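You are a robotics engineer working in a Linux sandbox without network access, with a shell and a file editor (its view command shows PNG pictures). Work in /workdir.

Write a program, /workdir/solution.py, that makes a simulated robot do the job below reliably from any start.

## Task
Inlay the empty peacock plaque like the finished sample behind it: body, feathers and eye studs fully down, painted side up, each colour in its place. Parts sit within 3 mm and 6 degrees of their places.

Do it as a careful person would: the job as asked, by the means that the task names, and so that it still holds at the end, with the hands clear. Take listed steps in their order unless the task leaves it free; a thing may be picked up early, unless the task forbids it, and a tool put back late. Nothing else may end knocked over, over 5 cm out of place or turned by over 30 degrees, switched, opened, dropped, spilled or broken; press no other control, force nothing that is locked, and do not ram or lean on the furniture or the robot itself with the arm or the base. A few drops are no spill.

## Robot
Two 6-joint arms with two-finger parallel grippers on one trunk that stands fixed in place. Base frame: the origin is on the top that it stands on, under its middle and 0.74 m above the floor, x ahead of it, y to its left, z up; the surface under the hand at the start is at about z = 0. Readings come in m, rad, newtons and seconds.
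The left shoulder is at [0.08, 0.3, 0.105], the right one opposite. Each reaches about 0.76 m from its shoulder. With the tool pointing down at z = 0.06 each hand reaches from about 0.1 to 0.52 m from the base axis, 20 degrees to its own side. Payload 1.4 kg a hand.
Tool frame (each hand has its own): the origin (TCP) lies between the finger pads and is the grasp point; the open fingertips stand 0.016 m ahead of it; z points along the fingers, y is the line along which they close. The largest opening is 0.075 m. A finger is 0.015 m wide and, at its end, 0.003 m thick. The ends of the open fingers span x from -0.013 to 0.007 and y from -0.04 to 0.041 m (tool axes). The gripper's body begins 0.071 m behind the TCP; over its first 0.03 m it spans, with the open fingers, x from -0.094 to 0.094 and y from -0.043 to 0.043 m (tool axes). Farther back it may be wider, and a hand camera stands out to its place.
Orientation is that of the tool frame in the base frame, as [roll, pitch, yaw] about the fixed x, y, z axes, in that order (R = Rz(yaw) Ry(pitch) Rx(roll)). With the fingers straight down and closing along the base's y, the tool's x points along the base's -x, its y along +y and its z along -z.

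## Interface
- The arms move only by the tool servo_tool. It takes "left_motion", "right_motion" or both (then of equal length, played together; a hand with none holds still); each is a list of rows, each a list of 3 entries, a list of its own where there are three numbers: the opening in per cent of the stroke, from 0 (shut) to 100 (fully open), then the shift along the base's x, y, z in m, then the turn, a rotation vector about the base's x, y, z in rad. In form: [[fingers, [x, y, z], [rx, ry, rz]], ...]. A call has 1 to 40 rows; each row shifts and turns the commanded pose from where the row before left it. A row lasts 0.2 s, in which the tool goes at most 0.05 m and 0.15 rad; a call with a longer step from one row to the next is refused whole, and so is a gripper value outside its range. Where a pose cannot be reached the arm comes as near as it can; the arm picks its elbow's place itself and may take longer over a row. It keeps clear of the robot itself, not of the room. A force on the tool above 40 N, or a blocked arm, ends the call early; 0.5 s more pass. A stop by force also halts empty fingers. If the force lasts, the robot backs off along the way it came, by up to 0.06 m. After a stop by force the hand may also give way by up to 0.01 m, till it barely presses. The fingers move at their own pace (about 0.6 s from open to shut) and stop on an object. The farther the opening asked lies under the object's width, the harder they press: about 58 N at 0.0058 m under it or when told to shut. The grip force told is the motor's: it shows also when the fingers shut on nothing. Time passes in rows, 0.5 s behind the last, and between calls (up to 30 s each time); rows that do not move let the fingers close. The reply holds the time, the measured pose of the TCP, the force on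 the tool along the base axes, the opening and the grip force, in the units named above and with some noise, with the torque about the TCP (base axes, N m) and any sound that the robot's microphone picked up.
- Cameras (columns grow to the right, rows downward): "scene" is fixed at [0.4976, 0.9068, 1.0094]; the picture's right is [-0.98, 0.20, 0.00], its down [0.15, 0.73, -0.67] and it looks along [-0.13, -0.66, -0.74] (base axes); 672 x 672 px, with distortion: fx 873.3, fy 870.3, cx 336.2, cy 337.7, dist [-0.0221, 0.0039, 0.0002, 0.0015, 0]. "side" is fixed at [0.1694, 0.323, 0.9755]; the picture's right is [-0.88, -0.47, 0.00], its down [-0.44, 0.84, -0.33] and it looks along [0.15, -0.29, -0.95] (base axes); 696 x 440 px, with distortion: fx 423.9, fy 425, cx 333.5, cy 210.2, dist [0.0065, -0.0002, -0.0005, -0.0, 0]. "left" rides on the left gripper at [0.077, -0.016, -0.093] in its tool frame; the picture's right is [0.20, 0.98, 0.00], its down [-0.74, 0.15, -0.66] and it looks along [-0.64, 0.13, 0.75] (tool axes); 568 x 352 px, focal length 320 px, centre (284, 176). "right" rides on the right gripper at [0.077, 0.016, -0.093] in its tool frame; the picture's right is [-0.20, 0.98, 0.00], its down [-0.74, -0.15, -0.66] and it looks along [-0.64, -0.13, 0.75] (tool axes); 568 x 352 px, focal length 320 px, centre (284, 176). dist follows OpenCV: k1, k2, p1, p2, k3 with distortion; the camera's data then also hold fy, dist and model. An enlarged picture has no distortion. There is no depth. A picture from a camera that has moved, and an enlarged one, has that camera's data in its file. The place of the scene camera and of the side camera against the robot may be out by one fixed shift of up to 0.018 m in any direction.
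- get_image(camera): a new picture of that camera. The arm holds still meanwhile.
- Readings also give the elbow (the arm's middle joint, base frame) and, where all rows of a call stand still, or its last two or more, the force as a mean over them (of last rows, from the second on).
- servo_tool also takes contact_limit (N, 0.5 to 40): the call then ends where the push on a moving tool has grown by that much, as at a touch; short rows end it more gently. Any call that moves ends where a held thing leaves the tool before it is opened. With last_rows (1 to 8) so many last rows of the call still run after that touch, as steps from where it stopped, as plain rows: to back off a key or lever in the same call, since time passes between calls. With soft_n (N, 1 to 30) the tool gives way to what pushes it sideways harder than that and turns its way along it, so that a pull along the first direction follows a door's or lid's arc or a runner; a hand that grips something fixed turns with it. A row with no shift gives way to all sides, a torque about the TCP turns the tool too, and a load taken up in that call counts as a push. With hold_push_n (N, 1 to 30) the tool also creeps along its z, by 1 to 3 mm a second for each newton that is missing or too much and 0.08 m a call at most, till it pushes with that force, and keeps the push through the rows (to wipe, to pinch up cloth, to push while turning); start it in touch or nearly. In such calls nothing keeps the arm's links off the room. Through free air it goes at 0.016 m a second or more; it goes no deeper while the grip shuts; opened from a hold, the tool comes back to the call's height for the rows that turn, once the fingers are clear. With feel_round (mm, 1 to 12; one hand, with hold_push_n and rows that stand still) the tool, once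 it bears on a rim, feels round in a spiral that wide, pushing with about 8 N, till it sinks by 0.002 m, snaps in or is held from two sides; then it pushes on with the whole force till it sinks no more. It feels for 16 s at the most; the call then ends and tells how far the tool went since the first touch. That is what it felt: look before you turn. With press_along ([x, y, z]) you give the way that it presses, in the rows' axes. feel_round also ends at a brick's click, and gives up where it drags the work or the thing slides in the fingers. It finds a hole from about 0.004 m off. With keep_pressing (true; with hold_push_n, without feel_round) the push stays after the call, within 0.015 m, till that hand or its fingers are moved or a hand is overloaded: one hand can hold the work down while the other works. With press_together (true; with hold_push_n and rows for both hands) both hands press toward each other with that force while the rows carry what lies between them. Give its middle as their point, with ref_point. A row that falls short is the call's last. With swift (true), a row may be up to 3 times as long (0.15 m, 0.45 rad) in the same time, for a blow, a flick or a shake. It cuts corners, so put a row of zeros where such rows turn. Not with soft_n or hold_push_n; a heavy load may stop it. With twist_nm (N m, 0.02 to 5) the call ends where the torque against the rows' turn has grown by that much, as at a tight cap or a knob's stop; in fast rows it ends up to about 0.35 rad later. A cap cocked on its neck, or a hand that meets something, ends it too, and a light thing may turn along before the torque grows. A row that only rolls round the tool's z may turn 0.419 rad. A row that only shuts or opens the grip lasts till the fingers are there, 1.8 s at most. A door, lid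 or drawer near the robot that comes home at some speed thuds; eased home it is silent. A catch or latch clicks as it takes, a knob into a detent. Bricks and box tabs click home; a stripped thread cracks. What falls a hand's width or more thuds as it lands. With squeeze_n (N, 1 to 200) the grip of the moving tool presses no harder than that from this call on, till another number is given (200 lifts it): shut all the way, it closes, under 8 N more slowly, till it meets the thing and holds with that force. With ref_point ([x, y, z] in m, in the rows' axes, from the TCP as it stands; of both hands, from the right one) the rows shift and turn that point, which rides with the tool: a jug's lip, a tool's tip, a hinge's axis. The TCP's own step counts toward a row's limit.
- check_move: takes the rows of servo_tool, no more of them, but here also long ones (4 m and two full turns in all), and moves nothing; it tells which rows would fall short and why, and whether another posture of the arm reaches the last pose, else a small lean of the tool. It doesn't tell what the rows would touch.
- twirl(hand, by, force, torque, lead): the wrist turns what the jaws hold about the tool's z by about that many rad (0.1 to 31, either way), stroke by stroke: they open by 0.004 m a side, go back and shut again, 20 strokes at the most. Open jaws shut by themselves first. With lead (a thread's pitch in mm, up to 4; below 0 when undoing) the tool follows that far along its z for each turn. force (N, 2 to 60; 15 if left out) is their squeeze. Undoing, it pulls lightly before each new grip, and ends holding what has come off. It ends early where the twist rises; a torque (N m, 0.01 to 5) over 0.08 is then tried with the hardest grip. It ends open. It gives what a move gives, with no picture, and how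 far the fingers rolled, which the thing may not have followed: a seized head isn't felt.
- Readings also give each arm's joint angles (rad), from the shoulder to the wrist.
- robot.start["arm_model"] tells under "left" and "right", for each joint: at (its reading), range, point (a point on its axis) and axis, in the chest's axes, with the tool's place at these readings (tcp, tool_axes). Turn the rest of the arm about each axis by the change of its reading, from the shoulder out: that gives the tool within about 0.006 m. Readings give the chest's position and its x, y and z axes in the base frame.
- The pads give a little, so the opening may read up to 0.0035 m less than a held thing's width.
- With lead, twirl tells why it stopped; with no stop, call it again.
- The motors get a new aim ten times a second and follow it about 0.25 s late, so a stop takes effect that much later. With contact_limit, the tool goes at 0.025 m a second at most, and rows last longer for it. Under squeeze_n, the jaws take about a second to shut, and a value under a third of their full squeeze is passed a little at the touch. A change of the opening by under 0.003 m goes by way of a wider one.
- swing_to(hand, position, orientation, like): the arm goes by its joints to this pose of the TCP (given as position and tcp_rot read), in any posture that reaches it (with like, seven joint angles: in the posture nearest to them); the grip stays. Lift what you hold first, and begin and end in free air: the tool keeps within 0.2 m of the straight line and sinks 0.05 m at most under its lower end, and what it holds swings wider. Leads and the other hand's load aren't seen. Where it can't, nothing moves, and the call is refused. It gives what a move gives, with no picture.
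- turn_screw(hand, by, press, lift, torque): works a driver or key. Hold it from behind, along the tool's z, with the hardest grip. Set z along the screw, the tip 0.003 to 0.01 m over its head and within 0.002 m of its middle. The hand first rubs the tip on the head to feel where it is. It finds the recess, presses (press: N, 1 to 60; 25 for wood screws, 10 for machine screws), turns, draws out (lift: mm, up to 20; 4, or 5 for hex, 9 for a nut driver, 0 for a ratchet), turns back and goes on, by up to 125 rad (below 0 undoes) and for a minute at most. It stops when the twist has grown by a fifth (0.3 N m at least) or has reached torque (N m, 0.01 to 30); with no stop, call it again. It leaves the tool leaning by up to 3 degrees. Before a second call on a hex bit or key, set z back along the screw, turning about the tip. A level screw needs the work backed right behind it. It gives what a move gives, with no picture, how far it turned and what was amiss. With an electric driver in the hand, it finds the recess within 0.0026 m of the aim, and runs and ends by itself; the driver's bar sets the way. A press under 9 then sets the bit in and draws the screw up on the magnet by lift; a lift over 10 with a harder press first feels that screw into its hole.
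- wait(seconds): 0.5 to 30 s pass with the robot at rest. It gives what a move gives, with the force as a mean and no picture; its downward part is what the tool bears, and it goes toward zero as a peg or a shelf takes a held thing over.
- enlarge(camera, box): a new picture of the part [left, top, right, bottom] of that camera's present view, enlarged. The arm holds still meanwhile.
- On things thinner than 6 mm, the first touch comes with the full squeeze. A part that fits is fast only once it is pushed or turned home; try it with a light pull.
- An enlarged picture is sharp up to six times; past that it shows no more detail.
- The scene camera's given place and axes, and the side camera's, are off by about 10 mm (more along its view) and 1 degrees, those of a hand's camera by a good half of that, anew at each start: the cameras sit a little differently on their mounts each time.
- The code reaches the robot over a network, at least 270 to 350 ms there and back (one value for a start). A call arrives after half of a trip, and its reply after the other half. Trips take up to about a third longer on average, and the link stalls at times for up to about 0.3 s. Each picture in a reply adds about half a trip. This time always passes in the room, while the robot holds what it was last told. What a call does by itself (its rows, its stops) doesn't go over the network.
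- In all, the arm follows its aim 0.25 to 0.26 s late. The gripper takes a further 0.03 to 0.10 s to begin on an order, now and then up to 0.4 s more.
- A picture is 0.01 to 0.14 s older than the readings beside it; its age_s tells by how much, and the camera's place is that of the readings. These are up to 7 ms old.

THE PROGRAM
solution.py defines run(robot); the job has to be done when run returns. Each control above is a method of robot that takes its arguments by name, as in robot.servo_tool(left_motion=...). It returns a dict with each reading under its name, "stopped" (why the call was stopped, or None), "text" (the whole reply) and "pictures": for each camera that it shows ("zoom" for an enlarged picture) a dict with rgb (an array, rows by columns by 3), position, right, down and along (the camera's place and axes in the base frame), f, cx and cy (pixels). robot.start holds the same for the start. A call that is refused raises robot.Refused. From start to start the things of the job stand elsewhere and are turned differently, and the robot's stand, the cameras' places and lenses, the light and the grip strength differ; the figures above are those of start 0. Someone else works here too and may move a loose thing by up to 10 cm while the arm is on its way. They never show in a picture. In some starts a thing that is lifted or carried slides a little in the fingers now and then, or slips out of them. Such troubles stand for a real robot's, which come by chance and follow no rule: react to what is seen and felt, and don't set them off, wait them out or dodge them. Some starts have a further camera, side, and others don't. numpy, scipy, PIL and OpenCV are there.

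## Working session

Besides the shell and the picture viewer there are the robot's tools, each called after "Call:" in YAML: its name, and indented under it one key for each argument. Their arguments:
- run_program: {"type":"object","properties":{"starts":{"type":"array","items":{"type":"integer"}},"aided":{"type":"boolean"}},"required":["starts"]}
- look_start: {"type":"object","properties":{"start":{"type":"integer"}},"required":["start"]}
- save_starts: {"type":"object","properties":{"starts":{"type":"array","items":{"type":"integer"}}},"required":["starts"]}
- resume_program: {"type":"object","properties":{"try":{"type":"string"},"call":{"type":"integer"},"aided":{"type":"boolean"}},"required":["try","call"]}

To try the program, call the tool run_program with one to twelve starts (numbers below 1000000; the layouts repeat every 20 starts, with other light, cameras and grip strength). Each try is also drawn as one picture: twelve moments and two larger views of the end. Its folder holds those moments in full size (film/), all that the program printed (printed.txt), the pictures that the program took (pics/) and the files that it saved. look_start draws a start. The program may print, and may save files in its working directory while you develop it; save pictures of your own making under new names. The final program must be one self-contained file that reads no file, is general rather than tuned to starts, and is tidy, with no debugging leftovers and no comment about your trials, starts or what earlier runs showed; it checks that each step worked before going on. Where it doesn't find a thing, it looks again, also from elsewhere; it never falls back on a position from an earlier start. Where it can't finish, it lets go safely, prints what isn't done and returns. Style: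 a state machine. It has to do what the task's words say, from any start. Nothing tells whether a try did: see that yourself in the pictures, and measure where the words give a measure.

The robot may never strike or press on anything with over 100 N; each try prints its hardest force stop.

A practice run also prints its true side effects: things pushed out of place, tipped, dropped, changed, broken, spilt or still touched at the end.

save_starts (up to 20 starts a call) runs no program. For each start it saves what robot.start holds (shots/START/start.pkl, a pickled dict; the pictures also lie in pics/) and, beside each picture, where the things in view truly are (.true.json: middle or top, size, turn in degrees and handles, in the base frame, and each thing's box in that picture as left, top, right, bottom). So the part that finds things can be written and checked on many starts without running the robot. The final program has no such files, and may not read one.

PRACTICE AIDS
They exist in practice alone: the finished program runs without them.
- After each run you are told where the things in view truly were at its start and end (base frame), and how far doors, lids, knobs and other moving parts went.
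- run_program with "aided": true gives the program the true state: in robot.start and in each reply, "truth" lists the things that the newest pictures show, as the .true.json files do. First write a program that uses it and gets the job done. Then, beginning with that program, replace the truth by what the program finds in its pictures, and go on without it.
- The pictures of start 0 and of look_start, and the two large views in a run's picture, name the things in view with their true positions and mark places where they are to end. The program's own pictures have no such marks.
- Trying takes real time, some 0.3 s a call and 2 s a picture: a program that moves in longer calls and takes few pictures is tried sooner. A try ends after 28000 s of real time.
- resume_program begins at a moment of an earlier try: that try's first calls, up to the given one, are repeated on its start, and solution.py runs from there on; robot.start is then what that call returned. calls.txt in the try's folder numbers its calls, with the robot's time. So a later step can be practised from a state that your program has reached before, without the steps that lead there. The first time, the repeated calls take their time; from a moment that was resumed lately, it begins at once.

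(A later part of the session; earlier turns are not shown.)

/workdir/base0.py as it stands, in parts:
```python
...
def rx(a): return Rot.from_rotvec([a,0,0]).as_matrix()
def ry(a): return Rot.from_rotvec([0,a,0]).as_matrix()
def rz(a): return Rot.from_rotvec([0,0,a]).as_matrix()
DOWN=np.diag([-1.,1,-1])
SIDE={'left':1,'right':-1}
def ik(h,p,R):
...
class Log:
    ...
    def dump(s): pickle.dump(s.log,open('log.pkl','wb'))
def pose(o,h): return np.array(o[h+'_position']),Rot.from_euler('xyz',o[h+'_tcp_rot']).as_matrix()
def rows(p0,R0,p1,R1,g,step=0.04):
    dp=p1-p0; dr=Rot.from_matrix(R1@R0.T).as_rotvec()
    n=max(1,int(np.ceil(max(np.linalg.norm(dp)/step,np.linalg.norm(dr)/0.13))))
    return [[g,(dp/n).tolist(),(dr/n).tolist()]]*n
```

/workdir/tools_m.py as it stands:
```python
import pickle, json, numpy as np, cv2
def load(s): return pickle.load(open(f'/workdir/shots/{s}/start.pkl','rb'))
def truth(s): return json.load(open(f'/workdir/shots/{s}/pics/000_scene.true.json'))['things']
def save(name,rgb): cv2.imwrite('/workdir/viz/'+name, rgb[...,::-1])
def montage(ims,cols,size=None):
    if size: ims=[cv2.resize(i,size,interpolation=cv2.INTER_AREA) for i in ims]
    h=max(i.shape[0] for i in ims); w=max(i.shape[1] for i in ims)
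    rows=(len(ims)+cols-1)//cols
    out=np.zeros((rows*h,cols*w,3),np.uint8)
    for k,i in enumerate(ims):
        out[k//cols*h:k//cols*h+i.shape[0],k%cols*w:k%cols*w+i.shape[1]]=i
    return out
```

```bash
cd /workdir; ls runs/002_start2 runs/002_start2/pics | head -30; head -40 runs/002_start2/printed.txt | cut -c1-260; head -8 runs/002_start2/calls.txt | cut -c1-300
```

```text
runs/002_start2:
calls.txt
film
film.png
log.pkl
pics
printed.txt
solution.py

runs/002_start2/pics:
000_left.json
000_left.png
000_right.json
000_right.png
000_scene.json
000_scene.png
000_side.json
000_side.png
007_side.json
007_side.png
008_zoom.json
008_zoom.png
009_zoom.json
009_zoom.png
010_zoom.json
010_zoom.png
011_zoom.json
011_zoom.png
012_zoom.json
012_zoom.png
left 1.4 err mm [ 32.9 -12.2 -26.2] deg [0.0233 0.2292 0.0339] None [1.9, -0.1, 0.3] [] [ 0.0492  0.1042  0.     -0.014  -0.0877  0.0002  0.0492]
t: 1.4
left_position: [0.3329, 0.3178, 0.1738]
left_tcp_rot: [-3.142, -0.004, -3.141]
left_contact_force: [1.9, -0.1, 0.3]
left_moment: [0.02, -0.03, 0.02]
left_finger_gap: 0.075
left_finger_force: 0.1
left_joint angles: [-0.056, 0.195, 0.0, 1.415, 1.534, 1.571, -0.056]
left_elbow: [0.1312, 0.3039, 0.364]
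left hand out of reach, approached as far as the arm can: row 3 (row 3: joint 4 at its end (1 is at the shoulder); short by 0.007 m and 0.0 rad)
right_position: [0.3952, -0.2971, 0.1228]
right_tcp_rot: [3.138, -0.032, 3.14]
right_contact_force: [0.2, 0.2, -0.3]
right_moment: [0.0, 0.02, -0.01]
right_finger_gap: 0.075
right_finger_force: 0.0
right_joint angles: [0.007, 0.45, 0.0, 1.285, 1.436, 1.567, 0.007]
right_elbow: [0.1949, -0.299, 0.3431]
left joints allow a turn about the tool's z of: [2.094, -2.269]
chest position: [0.0001, 0.0001, 0.105]
chest axes: [[1.0, 0.0, 0.0], [0.0, 1.0, 0.0], [0.0, 0.0, 1.0]]
dict_keys(['stopped', 'text', 't', 'left_position', 'left_tcp_rot', 'left_contact_force', 'left_moment', 'left_finger_gap', 'left_finger_force', 'left_joint angles', 'left_elbow', 'left hand out of reach, approached as far as the arm can', 'right_position', 'r
right 2.8 err mm [ 34.9  10.6 -28.2] deg [ 0.0916  0.1143 -0.3205] None [2.2, 0.9, 1.8] [] [ 0.0422  0.1102  0.     -0.012  -0.0967 -0.0018  0.0472]
right 3.9 err mm [ 34.9  10.6 -28.2] deg [ 0.0916  0.1143 -0.3205] None [1.5, 0.0, 0.7] [] [ 0.0422  0.1102  0.     -0.012  -0.0967 -0.0018  0.0472]
right 4.9 err mm [ 34.8  10.5 -28.2] deg [ 0.0916  0.1143 -0.3205] None [2.6, 0.1, 0.0] [] [ 0.0422  0.1102  0.     -0.012  -0.0967 -0.0018  0.0472]
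right 5.9 err mm [ 34.8  10.5 -28.2] deg [ 0.0916  0.1143 -0.3205] None [1.2, 0.0, 1.5] [] [ 0.0422  0.1102  0.     -0.01   -0.0967 -0.0018  0.0472]
taken dict_keys(['stopped', 'text', 'taken', 'truth', 'pictures'])
2.45 times; it has an f, cx and cy of its own {'position': array([ 0.0018, -0.0727,  0.9764]), 'right': array([ 0.1401, -0.9901,  0.    ]), 'down': array([-0.9241, -0.1307, -0.3591]), 'along': array([ 0.3555,  0.0503, -0.9333]), 'f': 1488.7, 'cx': 442.3, 'cy':
right 10.0 err mm [  78.3 -198.9  -75.2] deg [  0.1974   0.0669 -31.3068] None [0.5, -0.2, -0.3] [] [-0.7721 -0.1608  0.      0.5317 -0.3685 -0.0038 -0.2271]
right 11.7 err mm [  76.5 -198.   -71.2] deg [  0.3445  -0.0054 -31.1918] None [0.5, 0.0, 1.0] [] [-0.6653 -0.2178  0.      0.5999 -0.3837 -0.0048 -0.1193]
right 13.4 err mm [  75.2 -197.5  -71.7] deg [  0.3994   0.0133 -31.1917] None [0.4, -0.7, 1.3] [] [-0.6054 -0.1965  0.      0.5787 -0.3858 -0.0068 -0.0614]
right 15.7 err mm [  77.2 -195.2  -74.4] deg [ -0.1547   0.2231 -30.8014] None [4.4, 1.3, 1.4] [] [-0.6053 -0.1574  0.      0.5247 -0.362   0.0002 -0.0683]
right 19.1 err mm [  77.3 -197.8  -75.4] deg [ -0.2769   0.363  -31.422 ] None [3.7, 0.5, 0.9] [] [-0.5966 -0.1763  0.      0.5626 -0.3799  0.0002 -0.0486]
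right 21.2 err mm [  79. -199.  -66.] deg [ -0.1538  -1.1208 -30.4519] None [3.8, 0.7, 3.3] [] [-0.5775 -0.1969  0.      0.5665 -0.3842  0.0142 -0.0455]
right 23.5 err mm [  77.2 -199.9  -60.2] deg [  6.6339   8.2449 -29.037 ] None [-3.2, -1.1, 2.9] [] [-0.5601 -0.1374  0.      0.4466 -0.254  -0.1813  0.0158]
right 25.3 err mm [  84.7 -202.6  -58.6] deg [ 10.5     11.3816 -26.6244] None [0.2, -1.9, 4.6] [] [-0.5651 -0.1119  0.      0.4063 -0.2403 -0.2712  0.0602]
right 27.4 err mm [  75.6 -193.4  -75.3] deg [  7.9112   5.8834 -29.7273] None [-6.9, -0.3, -1.8] [] [-0.5923  0.0661  0.      0.2134 -0.2308 -0.1778 -0.0245]
no ik [0.25, 0, 0.2]
right 30.1 err mm [  77.3 -198.6  -75. ] deg [ -9.2325   0.0936 -29.8229] None [5.8, 1.0, 0.9] [] [-0.5978 -0.1987  0.      0.6074 -0.3237  0.1525 -0.0409]
1 1.4 s servo_tool
2 2.8 s servo_tool
3 3.9 s servo_tool
4 4.9 s servo_tool
5 5.9 s servo_tool
6 6.3 s get_image
7 6.8 s enlarge
8 7.3 s enlarge
```

View /workdir/runs/002_start2/film.png

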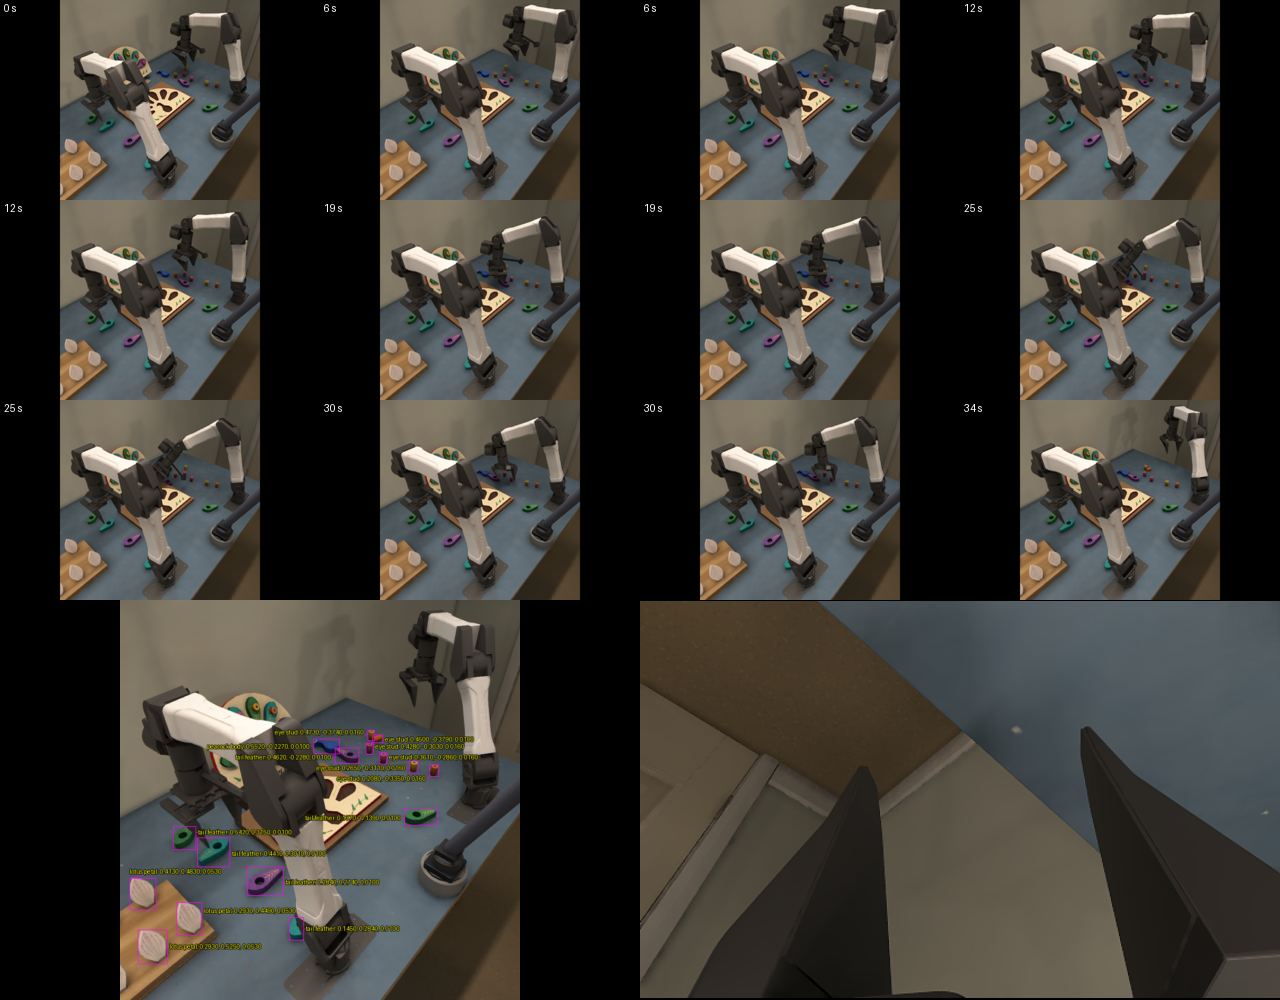

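```bash
cd /workdir; python3 -c "
from tools_m import *
r='runs/002_start2/pics/'
save('a.png',montage([cv2.imread(r+n)[...,::-1] for n in ('008_zoom.png','009_zoom.png','011_zoom.png','012_zoom.png')],2))
L=pickle.load(open('runs/002_start2/log.pkl','rb'))
for n,k,o in L:
    if n=='servo_tool':
        print([ (a,b) for a,b in o.items() if 'reach' in a], len(list(k.values())[0]))
print(L[-1][2]['truth'][:2]); print(L[6][2]['text'])
"
```

```text
[('left hand out of reach, approached as far as the arm can', 'row 3 (row 3: joint 4 at its end (1 is at the shoulder); short by 0.007 m and 0.0 rad)')] 4
[('right hand out of reach, approached as far as the arm can', 'row 3 (row 3: joint 4 at its end (1 is at the shoulder); short by 0.011 m and 0.0 rad)')] 4
[] 1
[] 1
[] 1
[('right hand out of reach, approached as far as the arm can', 'row 1 (row 1: joint 4 at its end (1 is at the shoulder); short by 0.012 m and 0.035 rad)')] 7
[] 2
[] 2
[] 5
[] 11
[] 4
[] 4
[] 2
[] 4
[] 7
[('right hand out of reach, approached as far as the arm can', 'row 9 (row 9: joint 4 at its end (1 is at the shoulder); short by 0.008 m and 0.0 rad)')] 9
[{'name': 'peacock body', 'centre': [0.552, -0.227, 0.01], 'size': [0.044, 0.089, 0.02], 'yaw': -82.0, 'tilt': 0, 'foot_top_z': [0.0, 0.02]}, {'name': 'tail feather', 'centre': [0.542, 0.315, 0.01], 'size': [0.041, 0.087, 0.02], 'yaw': 24.0, 'tilt': 0, 'foot_top_z': [0.0, 0.02]}]
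taken
```

View /workdir/viz/a.png

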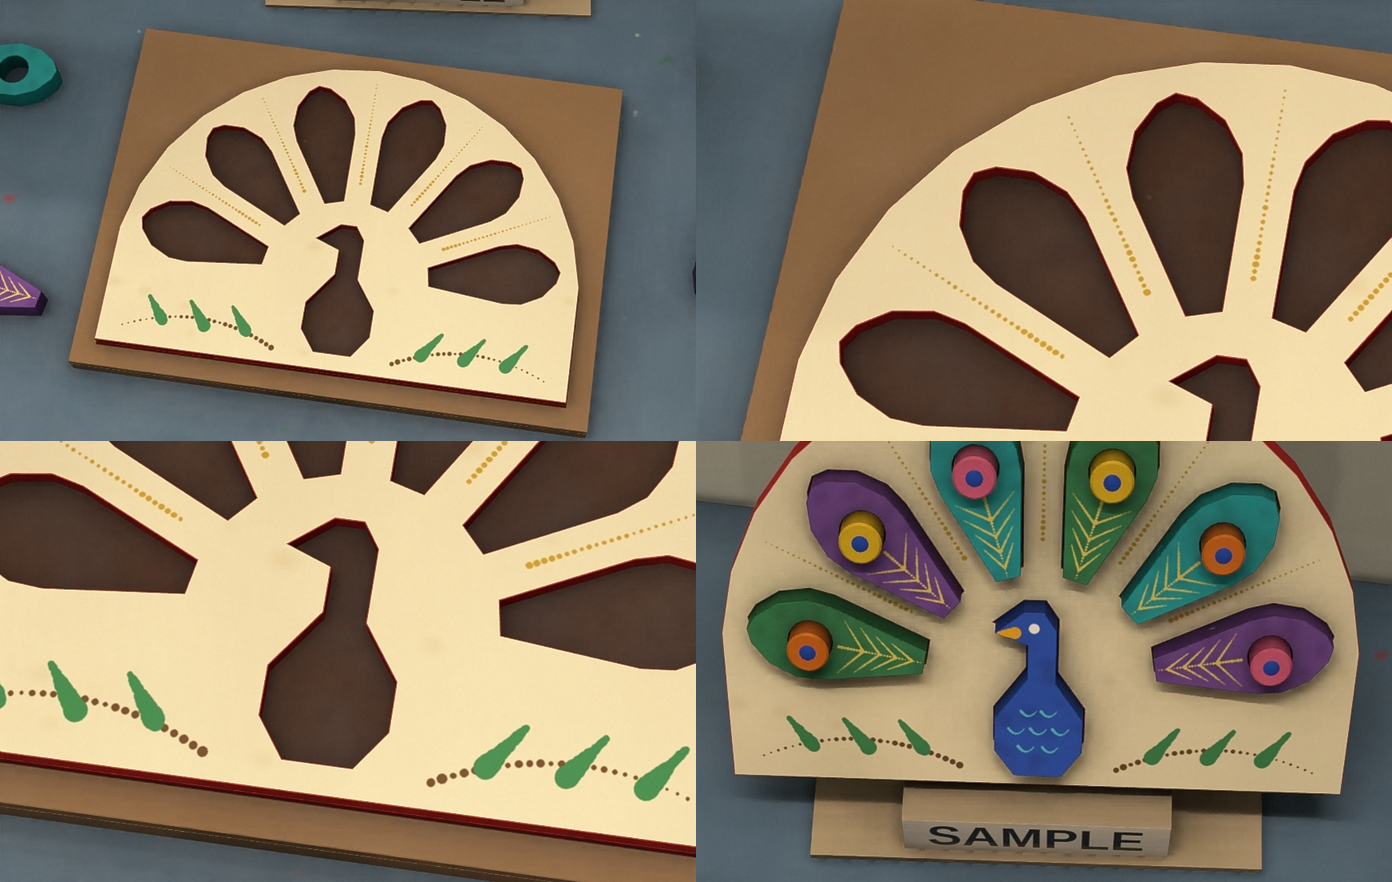

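```bash
cd /workdir; cat > geo1.py <<'E'
from tools_m import *
np.set_printoptions(precision=2,suppress=True,linewidth=160)
L=pickle.load(open('runs/002_start2/log.pkl','rb'))
def rect(c,z,x0,x1,y0,y1,res):
    xs=np.arange(x1,x0,-res); ys=np.arange(y1,y0,-res)
    X,Y=np.meshgrid(xs,ys,indexing='ij'); P=np.stack([X,Y,np.full_like(X,z)],-1)-c['position']
    d=P@c['along']; u=c['f']*(P@c['right'])/d+c['cx']-.5; v=c['f']*(P@c['down'])/d+c['cy']-.5
    return cv2.remap(c['rgb'],u.astype('f4'),v.astype('f4'),cv2.INTER_CUBIC)
c=L[7][2]['pictures']['zoom']
im=rect(c,0.028,0.22,0.52,-0.16,0.22,0.00025)
save('a.png',im)
m=(cv2.GaussianBlur(im,(0,0),1)[...,1]>150).astype('u1')
cs,h=cv2.findContours(m,cv2.RETR_CCOMP,cv2.CHAIN_APPROX_NONE)
for k in cs:
    if cv2.contourArea(k)>20000:
        a=cv2.approxPolyDP(k,1.6,True)[:,0]
        print(len(a),np.c_[520-a[:,1]*.25,220-a[:,0]*.25].tolist())
E
python3 geo1.py
```

```text
18 [[360.75, 188.25], [329.0, 195.0], [248.5, 194.5], [248.75, -118.5], [249.25, -119.0], [328.25, -118.75], [360.25, -111.75], [390.0, -98.5], [417.5, -78.5], [439.5, -53.75], [456.25, -24.25], [466.0, 6.0], [469.25, 40.5], [466.0, 71.25], [455.75, 102.75], [439.5, 131.0], [417.5, 155.5], [390.25, 175.25]]
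16 [[351.0, 46.25], [351.0, 35.5], [341.0, 28.75], [313.5, 28.75], [293.0, 14.5], [274.5, 14.25], [260.0, 24.25], [259.0, 25.75], [259.25, 50.25], [273.75, 60.75], [292.5, 61.0], [314.75, 45.0], [331.5, 45.0], [332.5, 46.0], [337.75, 60.75], [338.75, 61.75]]
14 [[337.25, -105.75], [328.5, -103.75], [319.0, -96.5], [317.25, -94.5], [310.5, -81.5], [309.5, -68.5], [314.5, -19.5], [315.5, -18.5], [327.0, -16.5], [328.5, -17.0], [350.25, -62.0], [353.5, -73.75], [351.25, -89.75], [344.5, -100.5]]
13 [[337.25, 182.0], [344.25, 177.5], [351.25, 166.25], [353.5, 150.0], [350.25, 138.0], [328.5, 92.75], [327.0, 92.25], [315.0, 94.5], [314.25, 95.75], [309.5, 143.25], [310.5, 157.75], [317.25, 170.75], [328.75, 180.25]]
13 [[409.5, -70.0], [402.0, -73.0], [387.75, -71.75], [375.0, -64.5], [366.5, -53.75], [344.25, -9.0], [354.0, 0.5], [357.75, -1.25], [397.5, -26.25], [406.75, -35.0], [412.25, -47.0], [413.0, -50.25], [412.75, -63.25]]
13 [[409.75, 146.75], [413.25, 138.5], [413.0, 125.5], [406.75, 111.25], [396.25, 101.75], [355.0, 75.5], [354.0, 75.5], [344.25, 84.75], [366.75, 130.5], [373.5, 139.5], [376.25, 141.75], [388.25, 148.5], [402.0, 149.75]]
12 [[452.25, -1.25], [446.25, -8.75], [434.5, -14.5], [418.25, -15.0], [406.75, -10.5], [364.0, 16.0], [367.25, 28.25], [368.25, 29.25], [418.75, 29.25], [430.5, 27.0], [444.0, 18.0], [451.25, 6.25]]
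14 [[452.25, 78.75], [451.25, 70.5], [444.5, 59.5], [442.75, 57.75], [430.75, 49.75], [419.5, 47.5], [368.0, 47.0], [367.25, 47.75], [364.0, 59.0], [364.25, 60.5], [406.75, 87.0], [418.5, 91.75], [434.0, 91.5], [447.25, 85.0]]
```

View /workdir/viz/a.png

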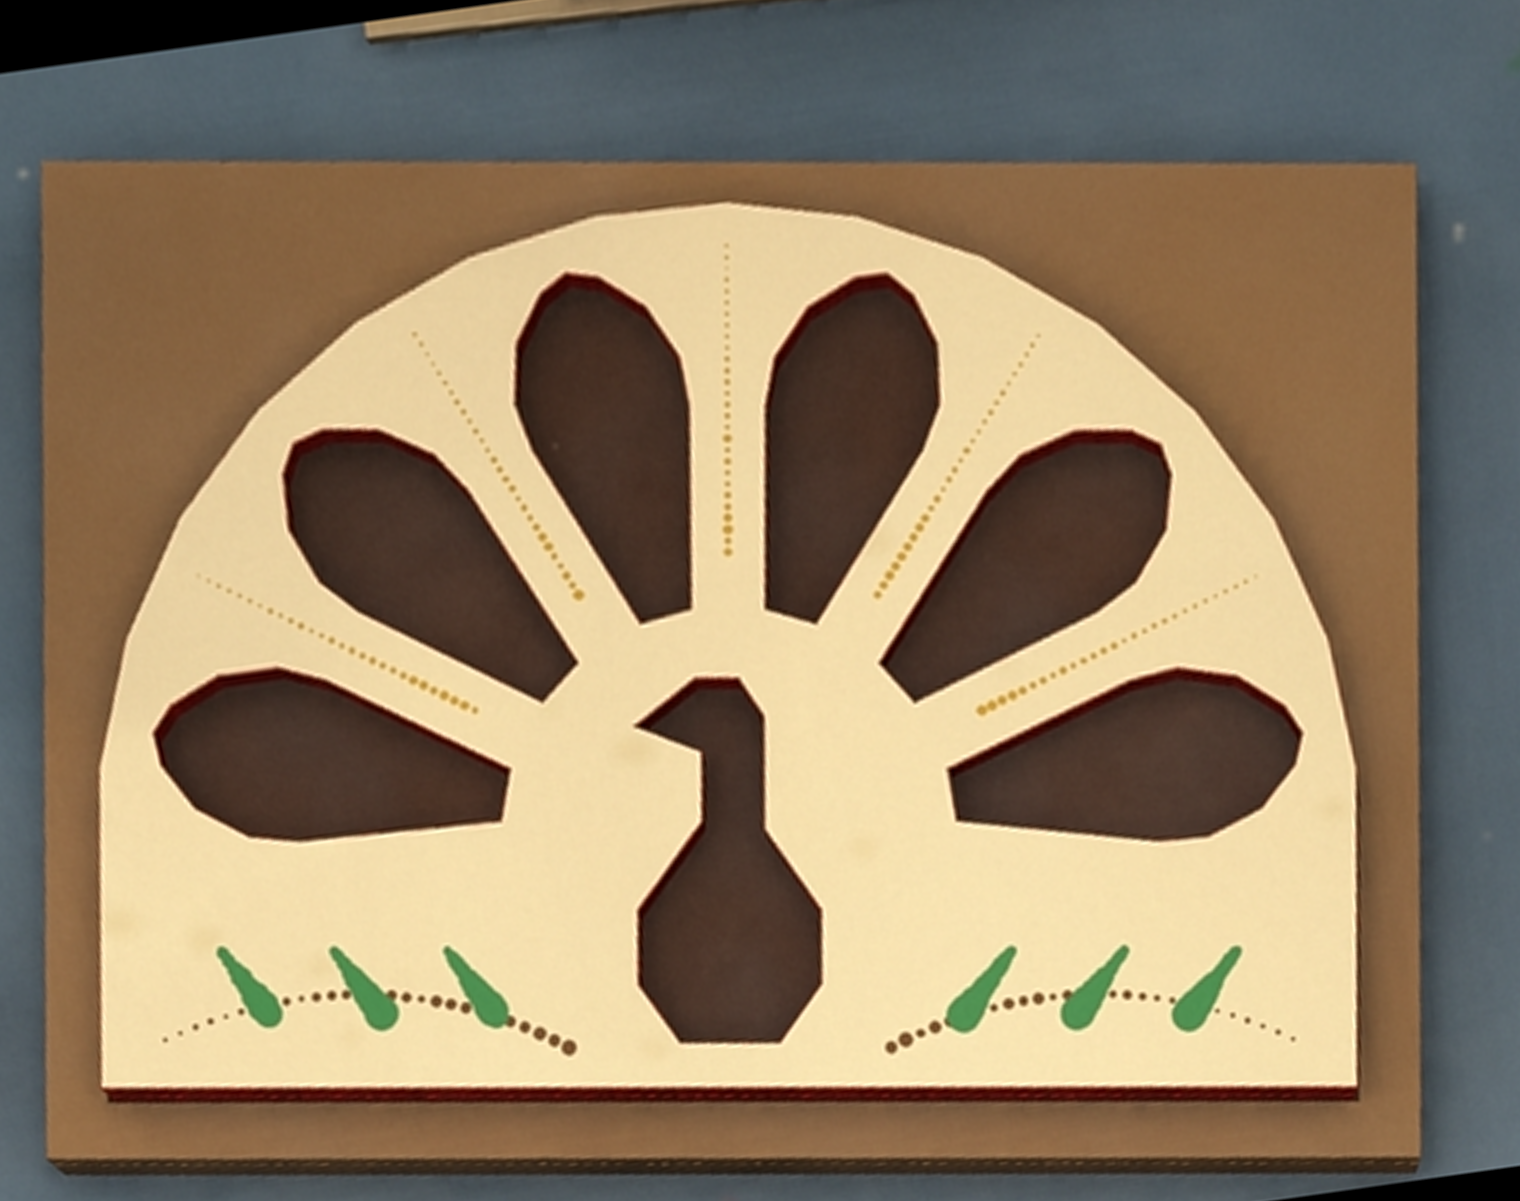

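```bash
cd /workdir; cat >> base0.py <<'E'
LO=np.array([-2.583,-1.535,0,0.035,-1.535,0.035,-2.059]); HI=np.array([3.019,2.059,0,3.054,1.535,3.106,2.059])
def ok(q,m=0.06):
    if q is None: return False
    i=[0,1,3,4,5,6]
    return bool(np.all(q[i]>LO[i]+m) and np.all(q[i]<HI[i]-m) and q[3]>0.24+0.35)
def fk(h,q):
    s=SIDE[h]; R=rz(-s*q[0]); p=np.array([0.06,0.3*s,0.105])+R@[0.02,0,0]
    R=R@ry(q[1]); p=p+R@[0,0,0.264]
    R=R@ry(q[3]-np.pi/2); p=p+R@[0.245,0,0.06]
    R=R@ry(q[4]-np.pi/2); p=p+R@[0,0,-0.074]
    R=R@rx(s*(q[5]-np.pi/2))@rz(s*q[6])@DOWN
    return p+R@[0.044,0,0.1663],R
class Mover:
    def __init__(s,L): s.L=L; s.cmd={h:pose(L.last,h) for h in SIDE}; s.g={h:100 for h in SIDE}
    def path(s,h,poses,**kw):
        rr=[]; cur=s.cmd[h]
        for p,R in poses: rr+=rows(*cur,np.array(p,float),R,s.g[h]); cur=(np.array(p,float),R)
        for i in range(0,len(rr),40):
            o=s.L('servo_tool',**{h+'_motion':rr[i:i+40]},**kw)
            bad=[v for k,v in o.items() if 'reach' in k]
            if o['stopped'] or bad:
                print('SHORT',h,o['stopped'],bad); s.cmd[h]=pose(o,h); return o
        s.cmd[h]=cur
        pm,Rm=pose(o,h)
        print(h,o['t'],cur[0],'err mm',(pm-cur[0])*1e3,'deg',np.degrees(Rot.from_matrix(Rm@cur[1].T).as_rotvec()),o[h+'_contact_force'],o[h+'_finger_gap'])
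        return o
    def joints(s,h,q1,zmin=0.075):
        q0=ik(h,*s.cmd[h]); n=max(1,int(np.ceil(np.abs(q1-q0).max()/0.1)))
        P=[fk(h,q0+(q1-q0)*t) for t in np.linspace(0,1,n+1)[1:]]
        if min(p[2] for p,R in P)<zmin or max(p[0] for p,R in P)>0.46: return None
        return s.path(h,P)
E
cp base0.py solution.py; cat >> solution.py <<'E'
def run(robot):
    L=Log(robot); M=Mover(L)
    pl=[t for t in robot.start['truth'] if 'plaque' in t['name']]
    rng=np.random.default_rng(1)
    park={h:np.array([0,-0.3,0,1.9,1.3,np.pi/2,0]) for h in SIDE}
    for h in SIDE: M.joints(h,park[h])
    o=L('get_image',camera='side')
    pl+=[t for t in o['truth'] if 'plaque' in t['name']]
    c=np.array(pl[0]['centre']); print(c)
    cam=o['pictures']['side']
    def px(P):
        d=np.array(P)-cam['position']; return np.array([d@cam['right'],d@cam['down']])/(d@cam['along'])*cam['f']+[cam['cx'],cam['cy']]
    u=px(c); L('enlarge',camera='side',box=[int(u[0]-120),int(u[1]-85),int(u[0]+120),int(u[1]+85)])
    for t in o['truth']:
        if t['name'] in('peacock body','tail feather') and 'box' in t:
            u=px(t['centre']); b=[int(u[0]-58),int(u[1]-37),int(u[0]+58),int(u[1]+37)]
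            if min(b)>=0 and b[2]<696 and b[3]<440: L('enlarge',camera='side',box=b)
    for h in SIDE:
        s=SIDE[h]; n=0; qs=[]
        while len(qs)<22:
            q=np.array([rng.uniform(0,1.4),rng.uniform(-.6,1.2),0,rng.uniform(.6,2.4),rng.uniform(.2,1.47),rng.uniform(.9,2.2),rng.uniform(-1.9,1.9)])
            p,R=fk(h,q); C=p+R@[0.077,-0.016*s,-0.093]; a=R@[-0.5,0.13*s,0.86]
            if not(0.09<p[2]<0.2 and 0.15<p[0]<0.43 and C[2]>0.13 and a[2]<-0.6 and R[2,2]<-0.7 and abs(p[1])<0.33): continue
            hit=C+a*(0.028-C[2])/a[2]
            if np.linalg.norm(hit[:2]-c[:2])<0.06: qs.append(q)
        qs.sort(key=lambda q:q[6])
        for q in qs:
            if M.joints(h,q) is None: print('skip'); continue
            L('get_image',camera=h)
        M.joints(h,np.r_[q[0],park[h][1:]]); M.joints(h,park[h])
    L.dump()
E
python3 -c "
from base0 import *
print(fk('left',np.array([0,-0.3,0,1.9,1.3,np.pi/2,0])))
q=np.array([.4,.7,0,1.1,.9,1.2,.8])
for h in SIDE: print(ik(h,*fk(h,q)))
print(fk('left',np.array([0,-0.2,0,1.5,1.3,np.pi/2,0])))
"; sed -i 's/\[0,-0.3,0,1.9,1.3,np.pi\/2,0\]/[0,-0.2,0,1.5,1.3,np.pi\/2,0]/' solution.py
```

```text
(array([0.2634, 0.3   , 0.1662]), array([[-0.971 ,  0.    ,  0.2392],
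       [ 0.    ,  1.    ,  0.    ],
       [-0.2392,  0.    , -0.971 ]]))
[0.4 0.7 0.  1.1 0.9 1.2 0.8]
[0.4 0.7 0.  1.1 0.9 1.2 0.8]
(array([0.3337, 0.3   , 0.2585]), array([[-0.8569,  0.    ,  0.5155],
       [ 0.    ,  1.    ,  0.    ],
       [-0.5155,  0.    , -0.8569]]))
```

Call:
run_program:
  starts: [2,3,7,5]
  aided: true

```text
start 2: the program crashed; ended at 5 s after 3 calls; force stops 0; side effects: none; picture: runs/003_start2/film.png
truly, at the start (base frame, m): peacock body middle [0.549, -0.223, 0.01], turned -89.0 degrees; tail feather middle [0.542, 0.315, 0.01], turned 24.0 degrees; eye stud middle [0.464, -0.253, 0.016], turned -72.0 degrees; tail feather middle [0.378, -0.227, 0.01], turned 82.0 degrees; eye stud middle [0.265, -0.311, 0.016], turned -62.0 degrees; tail feather middle [0.145, 0.284, 0.01], turned 1.0 degrees; eye stud middle [0.361, -0.286, 0.016], turned -107.0 degrees; tail feather middle [0.137, -0.139, 0.01], turned -31.0 degrees; eye stud middle [0.471, -0.373, 0.016], turned -91.0 degrees; tail feather middle [0.441, 0.301, 0.01], turned -174.0 degrees; eye stud middle [0.208, -0.335, 0.016], turned -59.0 degrees; tail feather middle [0.284, 0.274, 0.01], turned -9.0 degrees; eye stud middle [0.429, -0.303, 0.016], turned 132.0 degrees; lotus petal middle [0.293, 0.449, 0.053], turned -90.0 degrees; lotus petal middle [0.413, 0.483, 0.053], turned -90.0 degrees; petal rack middle [0.347, 0.525, 0.014], turned -90.0 degrees
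truly, at the end (base frame, m): peacock body middle [0.549, -0.223, 0.01], turned -89.0 degrees; tail feather middle [0.542, 0.315, 0.01], turned 24.0 degrees; eye stud middle [0.464, -0.253, 0.016], turned -72.0 degrees; tail feather middle [0.378, -0.227, 0.01], turned 82.0 degrees; eye stud middle [0.265, -0.311, 0.016], turned -62.0 degrees; tail feather middle [0.145, 0.284, 0.01], turned 1.0 degrees; eye stud middle [0.361, -0.286, 0.016], turned -107.0 degrees; tail feather middle [0.137, -0.139, 0.01], turned -31.0 degrees; eye stud middle [0.471, -0.373, 0.016], turned -91.0 degrees; tail feather middle [0.441, 0.301, 0.01], turned -174.0 degrees; eye stud middle [0.208, -0.335, 0.016], turned -59.0 degrees; tail feather middle [0.284, 0.274, 0.01], turned -9.0 degrees; eye stud middle [0.429, -0.303, 0.016], turned 132.0 degrees; lotus petal middle [0.293, 0.449, 0.053], turned -90.0 degrees; lotus petal middle [0.413, 0.483, 0.053], turned -90.0 degrees; lotus petal middle [0.293, 0.525, 0.053], turned -90.0 degrees
left 2.2 [0.3337 0.3    0.2585] err mm [-0.145  -0.4     0.6041] deg [0.0199 0.3777 0.0459] [2.0, 0.8, 3.2] 0.075
right 4.5 [ 0.3337 -0.3     0.2585] err mm [0.555  0.     0.5041] deg [ 0.0786  0.3204 -0.0444] [2.3, 1.0, 3.9] 0.075
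Traceback (most recent call last):
  File "solution.py", line 74, in run
    c=np.array(pl[0]['centre']); print(c)
               ~~^^^
IndexError: list index out of range

start 3: the program ran to its end; ended at 150 s after 96 calls; force stops 0; side effects: none; picture: runs/003_start3/film.png
truly, at the start (base frame, m): peacock body middle [0.607, -0.113, 0.01], turned -86.0 degrees; tail feather middle [0.514, 0.367, 0.01], turned -21.0 degrees; eye stud middle [0.442, -0.145, 0.016], turned -51.0 degrees; tail feather middle [0.34, -0.202, 0.01], turned -163.0 degrees; eye stud middle [0.465, -0.241, 0.016], turned 29.0 degrees; tail feather middle [0.226, 0.329, 0.01], turned -146.0 degrees; eye stud middle [0.522, -0.172, 0.016], turned -61.0 degrees; tail feather middle [0.16, -0.075, 0.01], turned -109.0 degrees; eye stud middle [0.526, -0.24, 0.016], turned -74.0 degrees; tail feather middle [0.418, 0.357, 0.01], turned 11.0 degrees; eye stud middle [0.269, -0.305, 0.016], turned -121.0 degrees; tail feather middle [0.321, 0.371, 0.01], turned -21.0 degrees; eye stud middle [0.43, -0.285, 0.016], turned -68.0 degrees; lotus petal middle [0.293, 0.499, 0.053], turned -90.0 degrees; empty peacock plaque middle [0.364, 0.08, 0.02], turned -90.0 degrees; plaque jig middle [0.364, 0.08, 0.009], turned -90.0 degrees
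truly, at the end (base frame, m): peacock body middle [0.607, -0.113, 0.01], turned -86.0 degrees; tail feather middle [0.514, 0.367, 0.01], turned -21.0 degrees; eye stud middle [0.442, -0.145, 0.016], turned -51.0 degrees; tail feather middle [0.34, -0.202, 0.01], turned -163.0 degrees; eye stud middle [0.465, -0.241, 0.016], turned 29.0 degrees; tail feather middle [0.226, 0.329, 0.01], turned -146.0 degrees; eye stud middle [0.522, -0.172, 0.016], turned -61.0 degrees; tail feather middle [0.16, -0.075, 0.01], turned -109.0 degrees; eye stud middle [0.526, -0.24, 0.016], turned -74.0 degrees; tail feather middle [0.418, 0.357, 0.01], turned 11.0 degrees; eye stud middle [0.269, -0.305, 0.016], turned -121.0 degrees; tail feather middle [0.321, 0.371, 0.01], turned -21.0 degrees; eye stud middle [0.43, -0.285, 0.016], turned -68.0 degrees; lotus petal middle [0.293, 0.499, 0.053], turned -90.0 degrees; lotus petal middle [0.413, 0.533, 0.053], turned -90.0 degrees; empty peacock plaque middle [0.364, 0.08, 0.02], turned -90.0 degrees
1  0.2163 -0.2215] [-1.7, -6.4, -2.3] 0.0751
right 98.7 [ 0.3289 -0.0137  0.1733] err mm [ 1.3262  1.863  -1.7838] deg [-0.4107 -0.2462  0.3784] [0.7, 4.0, 2.5] 0.0751
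right 101.3 [0.3033 0.0319 0.1848] err mm [ 1.1031 -0.8211  0.4274] deg [ 0.215  -0.0246 -0.0421] [-2.1, -6.4, -4.1] 0.0751
right 103.3 [0.3621 0.0613 0.0917] err mm [-1.7311  0.9709  4.7766] deg [ 0.2518 -0.4583  0.1962] [-0.9, -0.7, 0.4] 0.0751
right 105.9 [ 0.2712 -0.0409  0.1689] err mm [-0.4358  2.0152 -1.2175] deg [-0.2885 -0.3275  0.3576] [4.0, 2.8, 3.2] 0.0751
right 108.0 [ 0.2841 -0.0281  0.1613] err mm [-0.2131 -0.159   0.7888] deg [ 0.1432 -0.5262  0.248 ] [1.9, 3.0, 2.1] 0.0751
right 110.4 [0.3742 0.032  0.1079] err mm [ 0.3903 -0.3402  0.1421] deg [-0.1708 -0.1877  0.2564] [7.0, 4.4, 1.7] 0.0751
right 113.2 [0.2612 0.0213 0.1107] err mm [ 1.9175 -0.4038 -0.4222] deg [-0.0146  0.4236 -0.0332] [3.2, 6.7, 1.8] 0.0751
right 115.4 [0.2939 0.0473 0.1744] err mm [-1.2177 -0.0076  0.5162] deg [ 0.0039 -0.6624  0.1973] [-4.4, -4.6, -3.4] 0.0751
right 117.7 [0.3231 0.0277 0.1749] err mm [-0.3631  0.114  -0.0899] deg [ 0.0063 -0.3553  0.3069] [-7.5, -4.3, -4.6] 0.0751
right 121.1 [0.272  0.0068 0.1296] err mm [ 1.1755 -1.0601 -1.3573] deg [-0.0192  0.4461 -0.1336] [3.5, 1.6, 0.8] 0.0751
right 123.4 [0.2822 0.0793 0.1139] err mm [ 1.2177 -0.8368 -0.4778] deg [ 0.4674 -0.0949  0.0983] [-2.2, -4.1, -2.3] 0.0751
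right 125.4 [0.2677 0.0525 0.1803] err mm [ 1.2295  0.8216 -2.856 ] deg [-0.1884  0.3524  0.1232] [0.9, 0.2, -0.1] 0.0751
right 127.7 [0.3312 0.008  0.1168] err mm [0.0463 1.0037 2.7661] deg [ 0.2347 -0.4556  0.0791] [2.2, 1.3, 1.5] 0.0751
right 130.5 [0.2914 0.0585 0.1483] err mm [ 0.4374  0.5612 -1.9826] deg [-0.1071  0.4829  0.0649] [4.3, 4.1, 1.6] 0.0751
right 133.0 [0.2519 0.0352 0.1889] err mm [2.597  1.9519 0.0699] deg [ 0.082  -0.5232  0.2868] [0.6, 1.0, -2.0] 0.0751
right 136.0 [0.3338 0.1025 0.1076] err mm [-1.1102  0.672   0.1758] deg [ 0.3785 -0.5065  0.0905] [-5.3, -3.2, -1.5] 0.0751
right 139.1 [0.1577 0.0789 0.188 ] err mm [ 2.3744 -0.8928 -1.1281] deg [-0.4964  0.1927 -0.2739] [1.4, 1.3, 0.8] 0.0751
right 142.5 [0.3252 0.0517 0.197 ] err mm [-3.1039  0.1851 -0.9656] deg [ 0.042  -0.3146  0.5487] [-4.9, -3.2, -3.6] 0.0751
right 147.4 [ 0.2573 -0.1102  0.2585] err mm [ 0.912   1.427  -1.1959] deg [ 0.1319  0.3311 -0.2865] [-2.2, -0.7, -2.2] 0.0751
right 149.9 [ 0.3337 -0.3     0.2585] err mm [ 0.255   2.1    -1.5959] deg [-0.1766  0.0332  0.3863] [-1.9, 1.1, -0.6] 0.0751

start 7: the program crashed; ended at 5 s after 3 calls; force stops 0; side effects: none; picture: runs/003_start7/film.png
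truly, at the start (base frame, m): peacock body middle [0.561, -0.167, 0.01], turned -143.0 degrees; tail feather middle [0.481, 0.304, 0.01], turned 25.0 degrees; eye stud middle [0.47, -0.293, 0.016], turned -65.0 degrees; tail feather middle [0.399, -0.214, 0.01], turned 169.0 degrees; eye stud middle [0.371, -0.352, 0.016], turned 78.0 degrees; tail feather middle [0.228, 0.308, 0.01], turned 11.0 degrees; eye stud middle [0.313, -0.225, 0.016], turned -128.0 degrees; tail feather middle [0.163, -0.117, 0.01], turned 174.0 degrees; eye stud middle [0.485, -0.343, 0.016], turned -120.0 degrees; tail feather middle [0.402, 0.274, 0.01], turned 0.0 degrees; eye stud middle [0.15, -0.303, 0.016], turned -55.0 degrees; tail feather middle [0.338, 0.342, 0.01], turned -6.0 degrees; eye stud middle [0.548, -0.258, 0.016], turned -170.0 degrees; lotus petal middle [0.293, 0.449, 0.053], turned -90.0 degrees; lotus petal middle [0.413, 0.483, 0.053], turned -90.0 degrees; petal rack middle [0.347, 0.525, 0.014], turned -90.0 degrees
truly, at the end (base frame, m): peacock body middle [0.561, -0.167, 0.01], turned -143.0 degrees; tail feather middle [0.481, 0.304, 0.01], turned 25.0 degrees; eye stud middle [0.47, -0.293, 0.016], turned -65.0 degrees; tail feather middle [0.399, -0.214, 0.01], turned 169.0 degrees; eye stud middle [0.371, -0.352, 0.016], turned 78.0 degrees; tail feather middle [0.228, 0.308, 0.01], turned 11.0 degrees; eye stud middle [0.313, -0.225, 0.016], turned -128.0 degrees; tail feather middle [0.163, -0.117, 0.01], turned 174.0 degrees; eye stud middle [0.485, -0.343, 0.016], turned -120.0 degrees; tail feather middle [0.402, 0.274, 0.01], turned 0.0 degrees; eye stud middle [0.15, -0.303, 0.016], turned -55.0 degrees; tail feather middle [0.338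, 0.342, 0.01], turned -6.0 degrees; eye stud middle [0.548, -0.258, 0.016], turned -170.0 degrees; lotus petal middle [0.293, 0.449, 0.053], turned -90.0 degrees; lotus petal middle [0.413, 0.483, 0.053], turned -90.0 degrees; lotus petal middle [0.293, 0.525, 0.053], turned -90.0 degrees
left 2.1 [0.3337 0.3    0.2585] err mm [ 1.555  -0.8    -1.6959] deg [-0.1764  0.4352 -0.1967] [1.5, 0.1, -0.7] 0.0751
right 4.5 [ 0.3337 -0.3     0.2585] err mm [-0.145   0.1     0.8041] deg [0.0782 0.3205 0.0808] [1.0, 0.7, 0.2] 0.0751
Traceback (most recent call last):
  File "solution.py", line 74, in run
    c=np.array(pl[0]['centre']); print(c)
               ~~^^^
IndexError: list index out of range

start 5: the program ran to its end; ended at 143 s after 96 calls; force stops 0; side effects: none; picture: runs/003_start5/film.png
truly, at the start (base frame, m): peacock body middle [0.419, -0.12, 0.01], turned -91.0 degrees; tail feather middle [0.555, 0.402, 0.01], turned -14.0 degrees; eye stud middle [0.527, -0.186, 0.016], turned -89.0 degrees; tail feather middle [0.326, -0.137, 0.01], turned -177.0 degrees; eye stud middle [0.299, -0.288, 0.016], turned -115.0 degrees; tail feather middle [0.165, 0.397, 0.01], turned -17.0 degrees; eye stud middle [0.488, -0.17, 0.016], turned -87.0 degrees; tail feather middle [0.159, -0.002, 0.01], turned -172.0 degrees; eye stud middle [0.587, -0.196, 0.016], turned 83.0 degrees; tail feather middle [0.478, 0.396, 0.01], turned 16.0 degrees; eye stud middle [0.365, -0.246, 0.016], turned -153.0 degrees; tail feather middle [0.291, 0.364, 0.01], turned 3.0 degrees; eye stud middle [0.458, -0.268, 0.016], turned -96.0 degrees; empty peacock plaque middle [0.364, 0.13, 0.02], turned -90.0 degrees; plaque jig middle [0.364, 0.13, 0.009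], turned -90.0 degrees; finished sample middle [0.629, 0.152, 0.121], turned -83.0 degrees
truly, at the end (base frame, m): peacock body middle [0.419, -0.12, 0.01], turned -91.0 degrees; tail feather middle [0.555, 0.402, 0.01], turned -14.0 degrees; eye stud middle [0.527, -0.186, 0.016], turned -89.0 degrees; tail feather middle [0.326, -0.137, 0.01], turned -177.0 degrees; eye stud middle [0.299, -0.288, 0.016], turned -115.0 degrees; tail feather middle [0.165, 0.397, 0.01], turned -17.0 degrees; eye stud middle [0.488, -0.17, 0.016], turned -87.0 degrees; tail feather middle [0.159, -0.002, 0.01], turned -172.0 degrees; eye stud middle [0.587, -0.196, 0.016], turned 83.0 degrees; tail feather middle [0.478, 0.396, 0.01], turned 16.0 degrees; eye stud middle [0.365, -0.246, 0.016], turned -153.0 degrees; tail feather middle [0.291, 0.364, 0.01], turned 3.0 degrees; eye stud middle [0.458, -0.268, 0.016], turned -96.0 degrees; empty peacock plaque middle [0.364, 0.13, 0.02], turned -90.0 degrees; plaque jig middle [0.364, 0.13, 0.009], turned -90.0 degrees; lotus petal middle [0.293, 0.549, 0.053], turned -90.0 degrees
deg [-0.4221  0.1528  0.4284] [-0.7, -3.5, 0.1] 0.0751
right 92.4 [0.3188 0.0539 0.1167] err mm [0.6753 0.9392 0.4274] deg [ 0.2796  0.0641 -0.0078] [-1.2, -3.8, -1.2] 0.0751
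right 94.7 [ 0.3289 -0.0137  0.1733] err mm [ 0.3262  0.963  -0.7838] deg [-0.4604 -0.1426  0.2587] [1.8, 4.5, 2.2] 0.0751
right 96.9 [0.3384 0.0583 0.1196] err mm [ 0.6371 -0.3875 -0.2407] deg [0.4828 0.2888 0.3788] [-0.4, -1.0, -0.1] 0.0751
right 98.7 [0.3033 0.0319 0.1848] err mm [-0.1969  1.2789 -0.3726] deg [-0.4189 -0.3135  0.3659] [0.5, -0.4, -2.1] 0.0751
right 100.5 [0.3621 0.0613 0.0917] err mm [-0.4311  0.4709  2.6766] deg [ 0.2691 -0.5707  0.473 ] [1.2, 3.4, 1.7] 0.0751
right 102.4 [0.2646 0.0916 0.1041] err mm [ 1.181  -2.0253 -3.6947] deg [-0.3864  0.2628 -0.0011] [2.7, 5.8, 2.1] 0.0751
right 104.6 [0.2104 0.012  0.1767] err mm [ 0.466  -0.7024 -0.5058] deg [-0.1033  0.2569  0.1518] [0.3, -5.2, -3.9] 0.0751
right 107.8 [0.3781 0.0421 0.1238] err mm [0.3025 1.0031 0.1406] deg [-0.1527 -0.8017  0.4608] [-8.3, -3.7, -3.2] 0.0751
right 110.4 [0.289  0.0863 0.1117] err mm [-0.6195 -0.7088 -2.8617] deg [-0.3588  0.4462  0.4153] [-1.2, -3.3, -2.0] 0.0751
right 113.0 [0.2939 0.0473 0.1744] err mm [-0.9177  1.3924 -3.0838] deg [-0.3926 -0.3764  0.5634] [5.5, 5.6, 3.3] 0.0751
right 115.0 [0.2334 0.0979 0.1521] err mm [-0.7111 -0.1954 -0.0318] deg [-0.1118  0.0995  0.171 ] [-0.4, -1.1, 0.7] 0.0751
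right 117.4 [0.2822 0.0793 0.1139] err mm [-1.0823  0.8632 -1.9778] deg [-0.499  -0.285   0.6212] [-2.2, -3.5, -1.2] 0.0751
right 119.7 [0.2519 0.0352 0.1889] err mm [-1.803   0.5519 -2.5301] deg [-0.4822 -0.1817  0.1979] [2.7, 3.2, 2.4] 0.0751
right 123.5 [0.3271 0.1129 0.1977] err mm [-1.9204 -1.3953  1.646 ] deg [ 0.1873 -0.5208  0.2376] [-6.0, -4.2, -3.8] 0.0751
right 125.8 [0.3338 0.1025 0.1076] err mm [-2.9102  0.772  -0.7242] deg [0.044  0.3631 0.582 ] [7.1, 4.5, 1.7] 0.0751
right 128.8 [0.1577 0.0789 0.188 ] err mm [-0.0256  1.2072  1.0719] deg [-0.5961  0.2464  0.2267] [1.3, 2.1, 1.0] 0.0751
right 132.8 [0.3038 0.1555 0.1316] err mm [-1.822  -0.5038  2.5284] deg [ 0.3536 -0.3007  0.3856] [-5.2, -10.5, -4.7] 0.0751
right 134.4 [0.2811 0.1824 0.1585] err mm [ 0.9586 -1.3863 -9.0493] deg [-1.4314  0.4058  0.1525] [-0.7, -2.1, -2.9] 0.0751
right 139.2 [ 0.1785 -0.0533  0.2585] err mm [-0.6472  2.6554  0.5041] deg [-0.2529 -0.1833 -0.1833] [1.4, 1.8, -0.5] 0.0751
right 142.4 [ 0.3337 -0.3     0.2585] err mm [-0.745   0.6    -1.4959] deg [-0.0789  0.1482  0.4454] [0.5, 1.0, 0.5] 0.0751
```

```bash
cd /workdir; python3 -c "
from tools_m import *
Z=[];H=[]
for r in ('003_start3','003_start5'):
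  L=pickle.load(open('runs/%s/log.pkl'%r,'rb'))
  Z+=[o['pictures']['zoom']['rgb'] for n,k,o in L if n=='enlarge'][1:]
  H+=[o['pictures'][k['camera']]['rgb'] for n,k,o in L if n=='get_image'][1:]
print(len(Z),len(H))
save('a.png',montage([z[60:380,150:550] for z in Z],5)); save('b.png',montage(H[::4][:16],4,(426,264)))
"
```

```text
0 88Traceback (most recent call last):
  File "<string>", line 9, in <module>
    save('a.png',montage([z[60:380,150:550] for z in Z],5)); save('b.png',montage(H[::4][:16],4,(426,264)))
                 ~~~~~~~^^^^^^^^^^^^^^^^^^^^^^^^^^^^^^^^^^
  File "/workdir/tools_m.py", line 7, in montage
    h=max(i.shape[0] for i in ims); w=max(i.shape[1] for i in ims)
ValueError: max() iterable argument is empty
```

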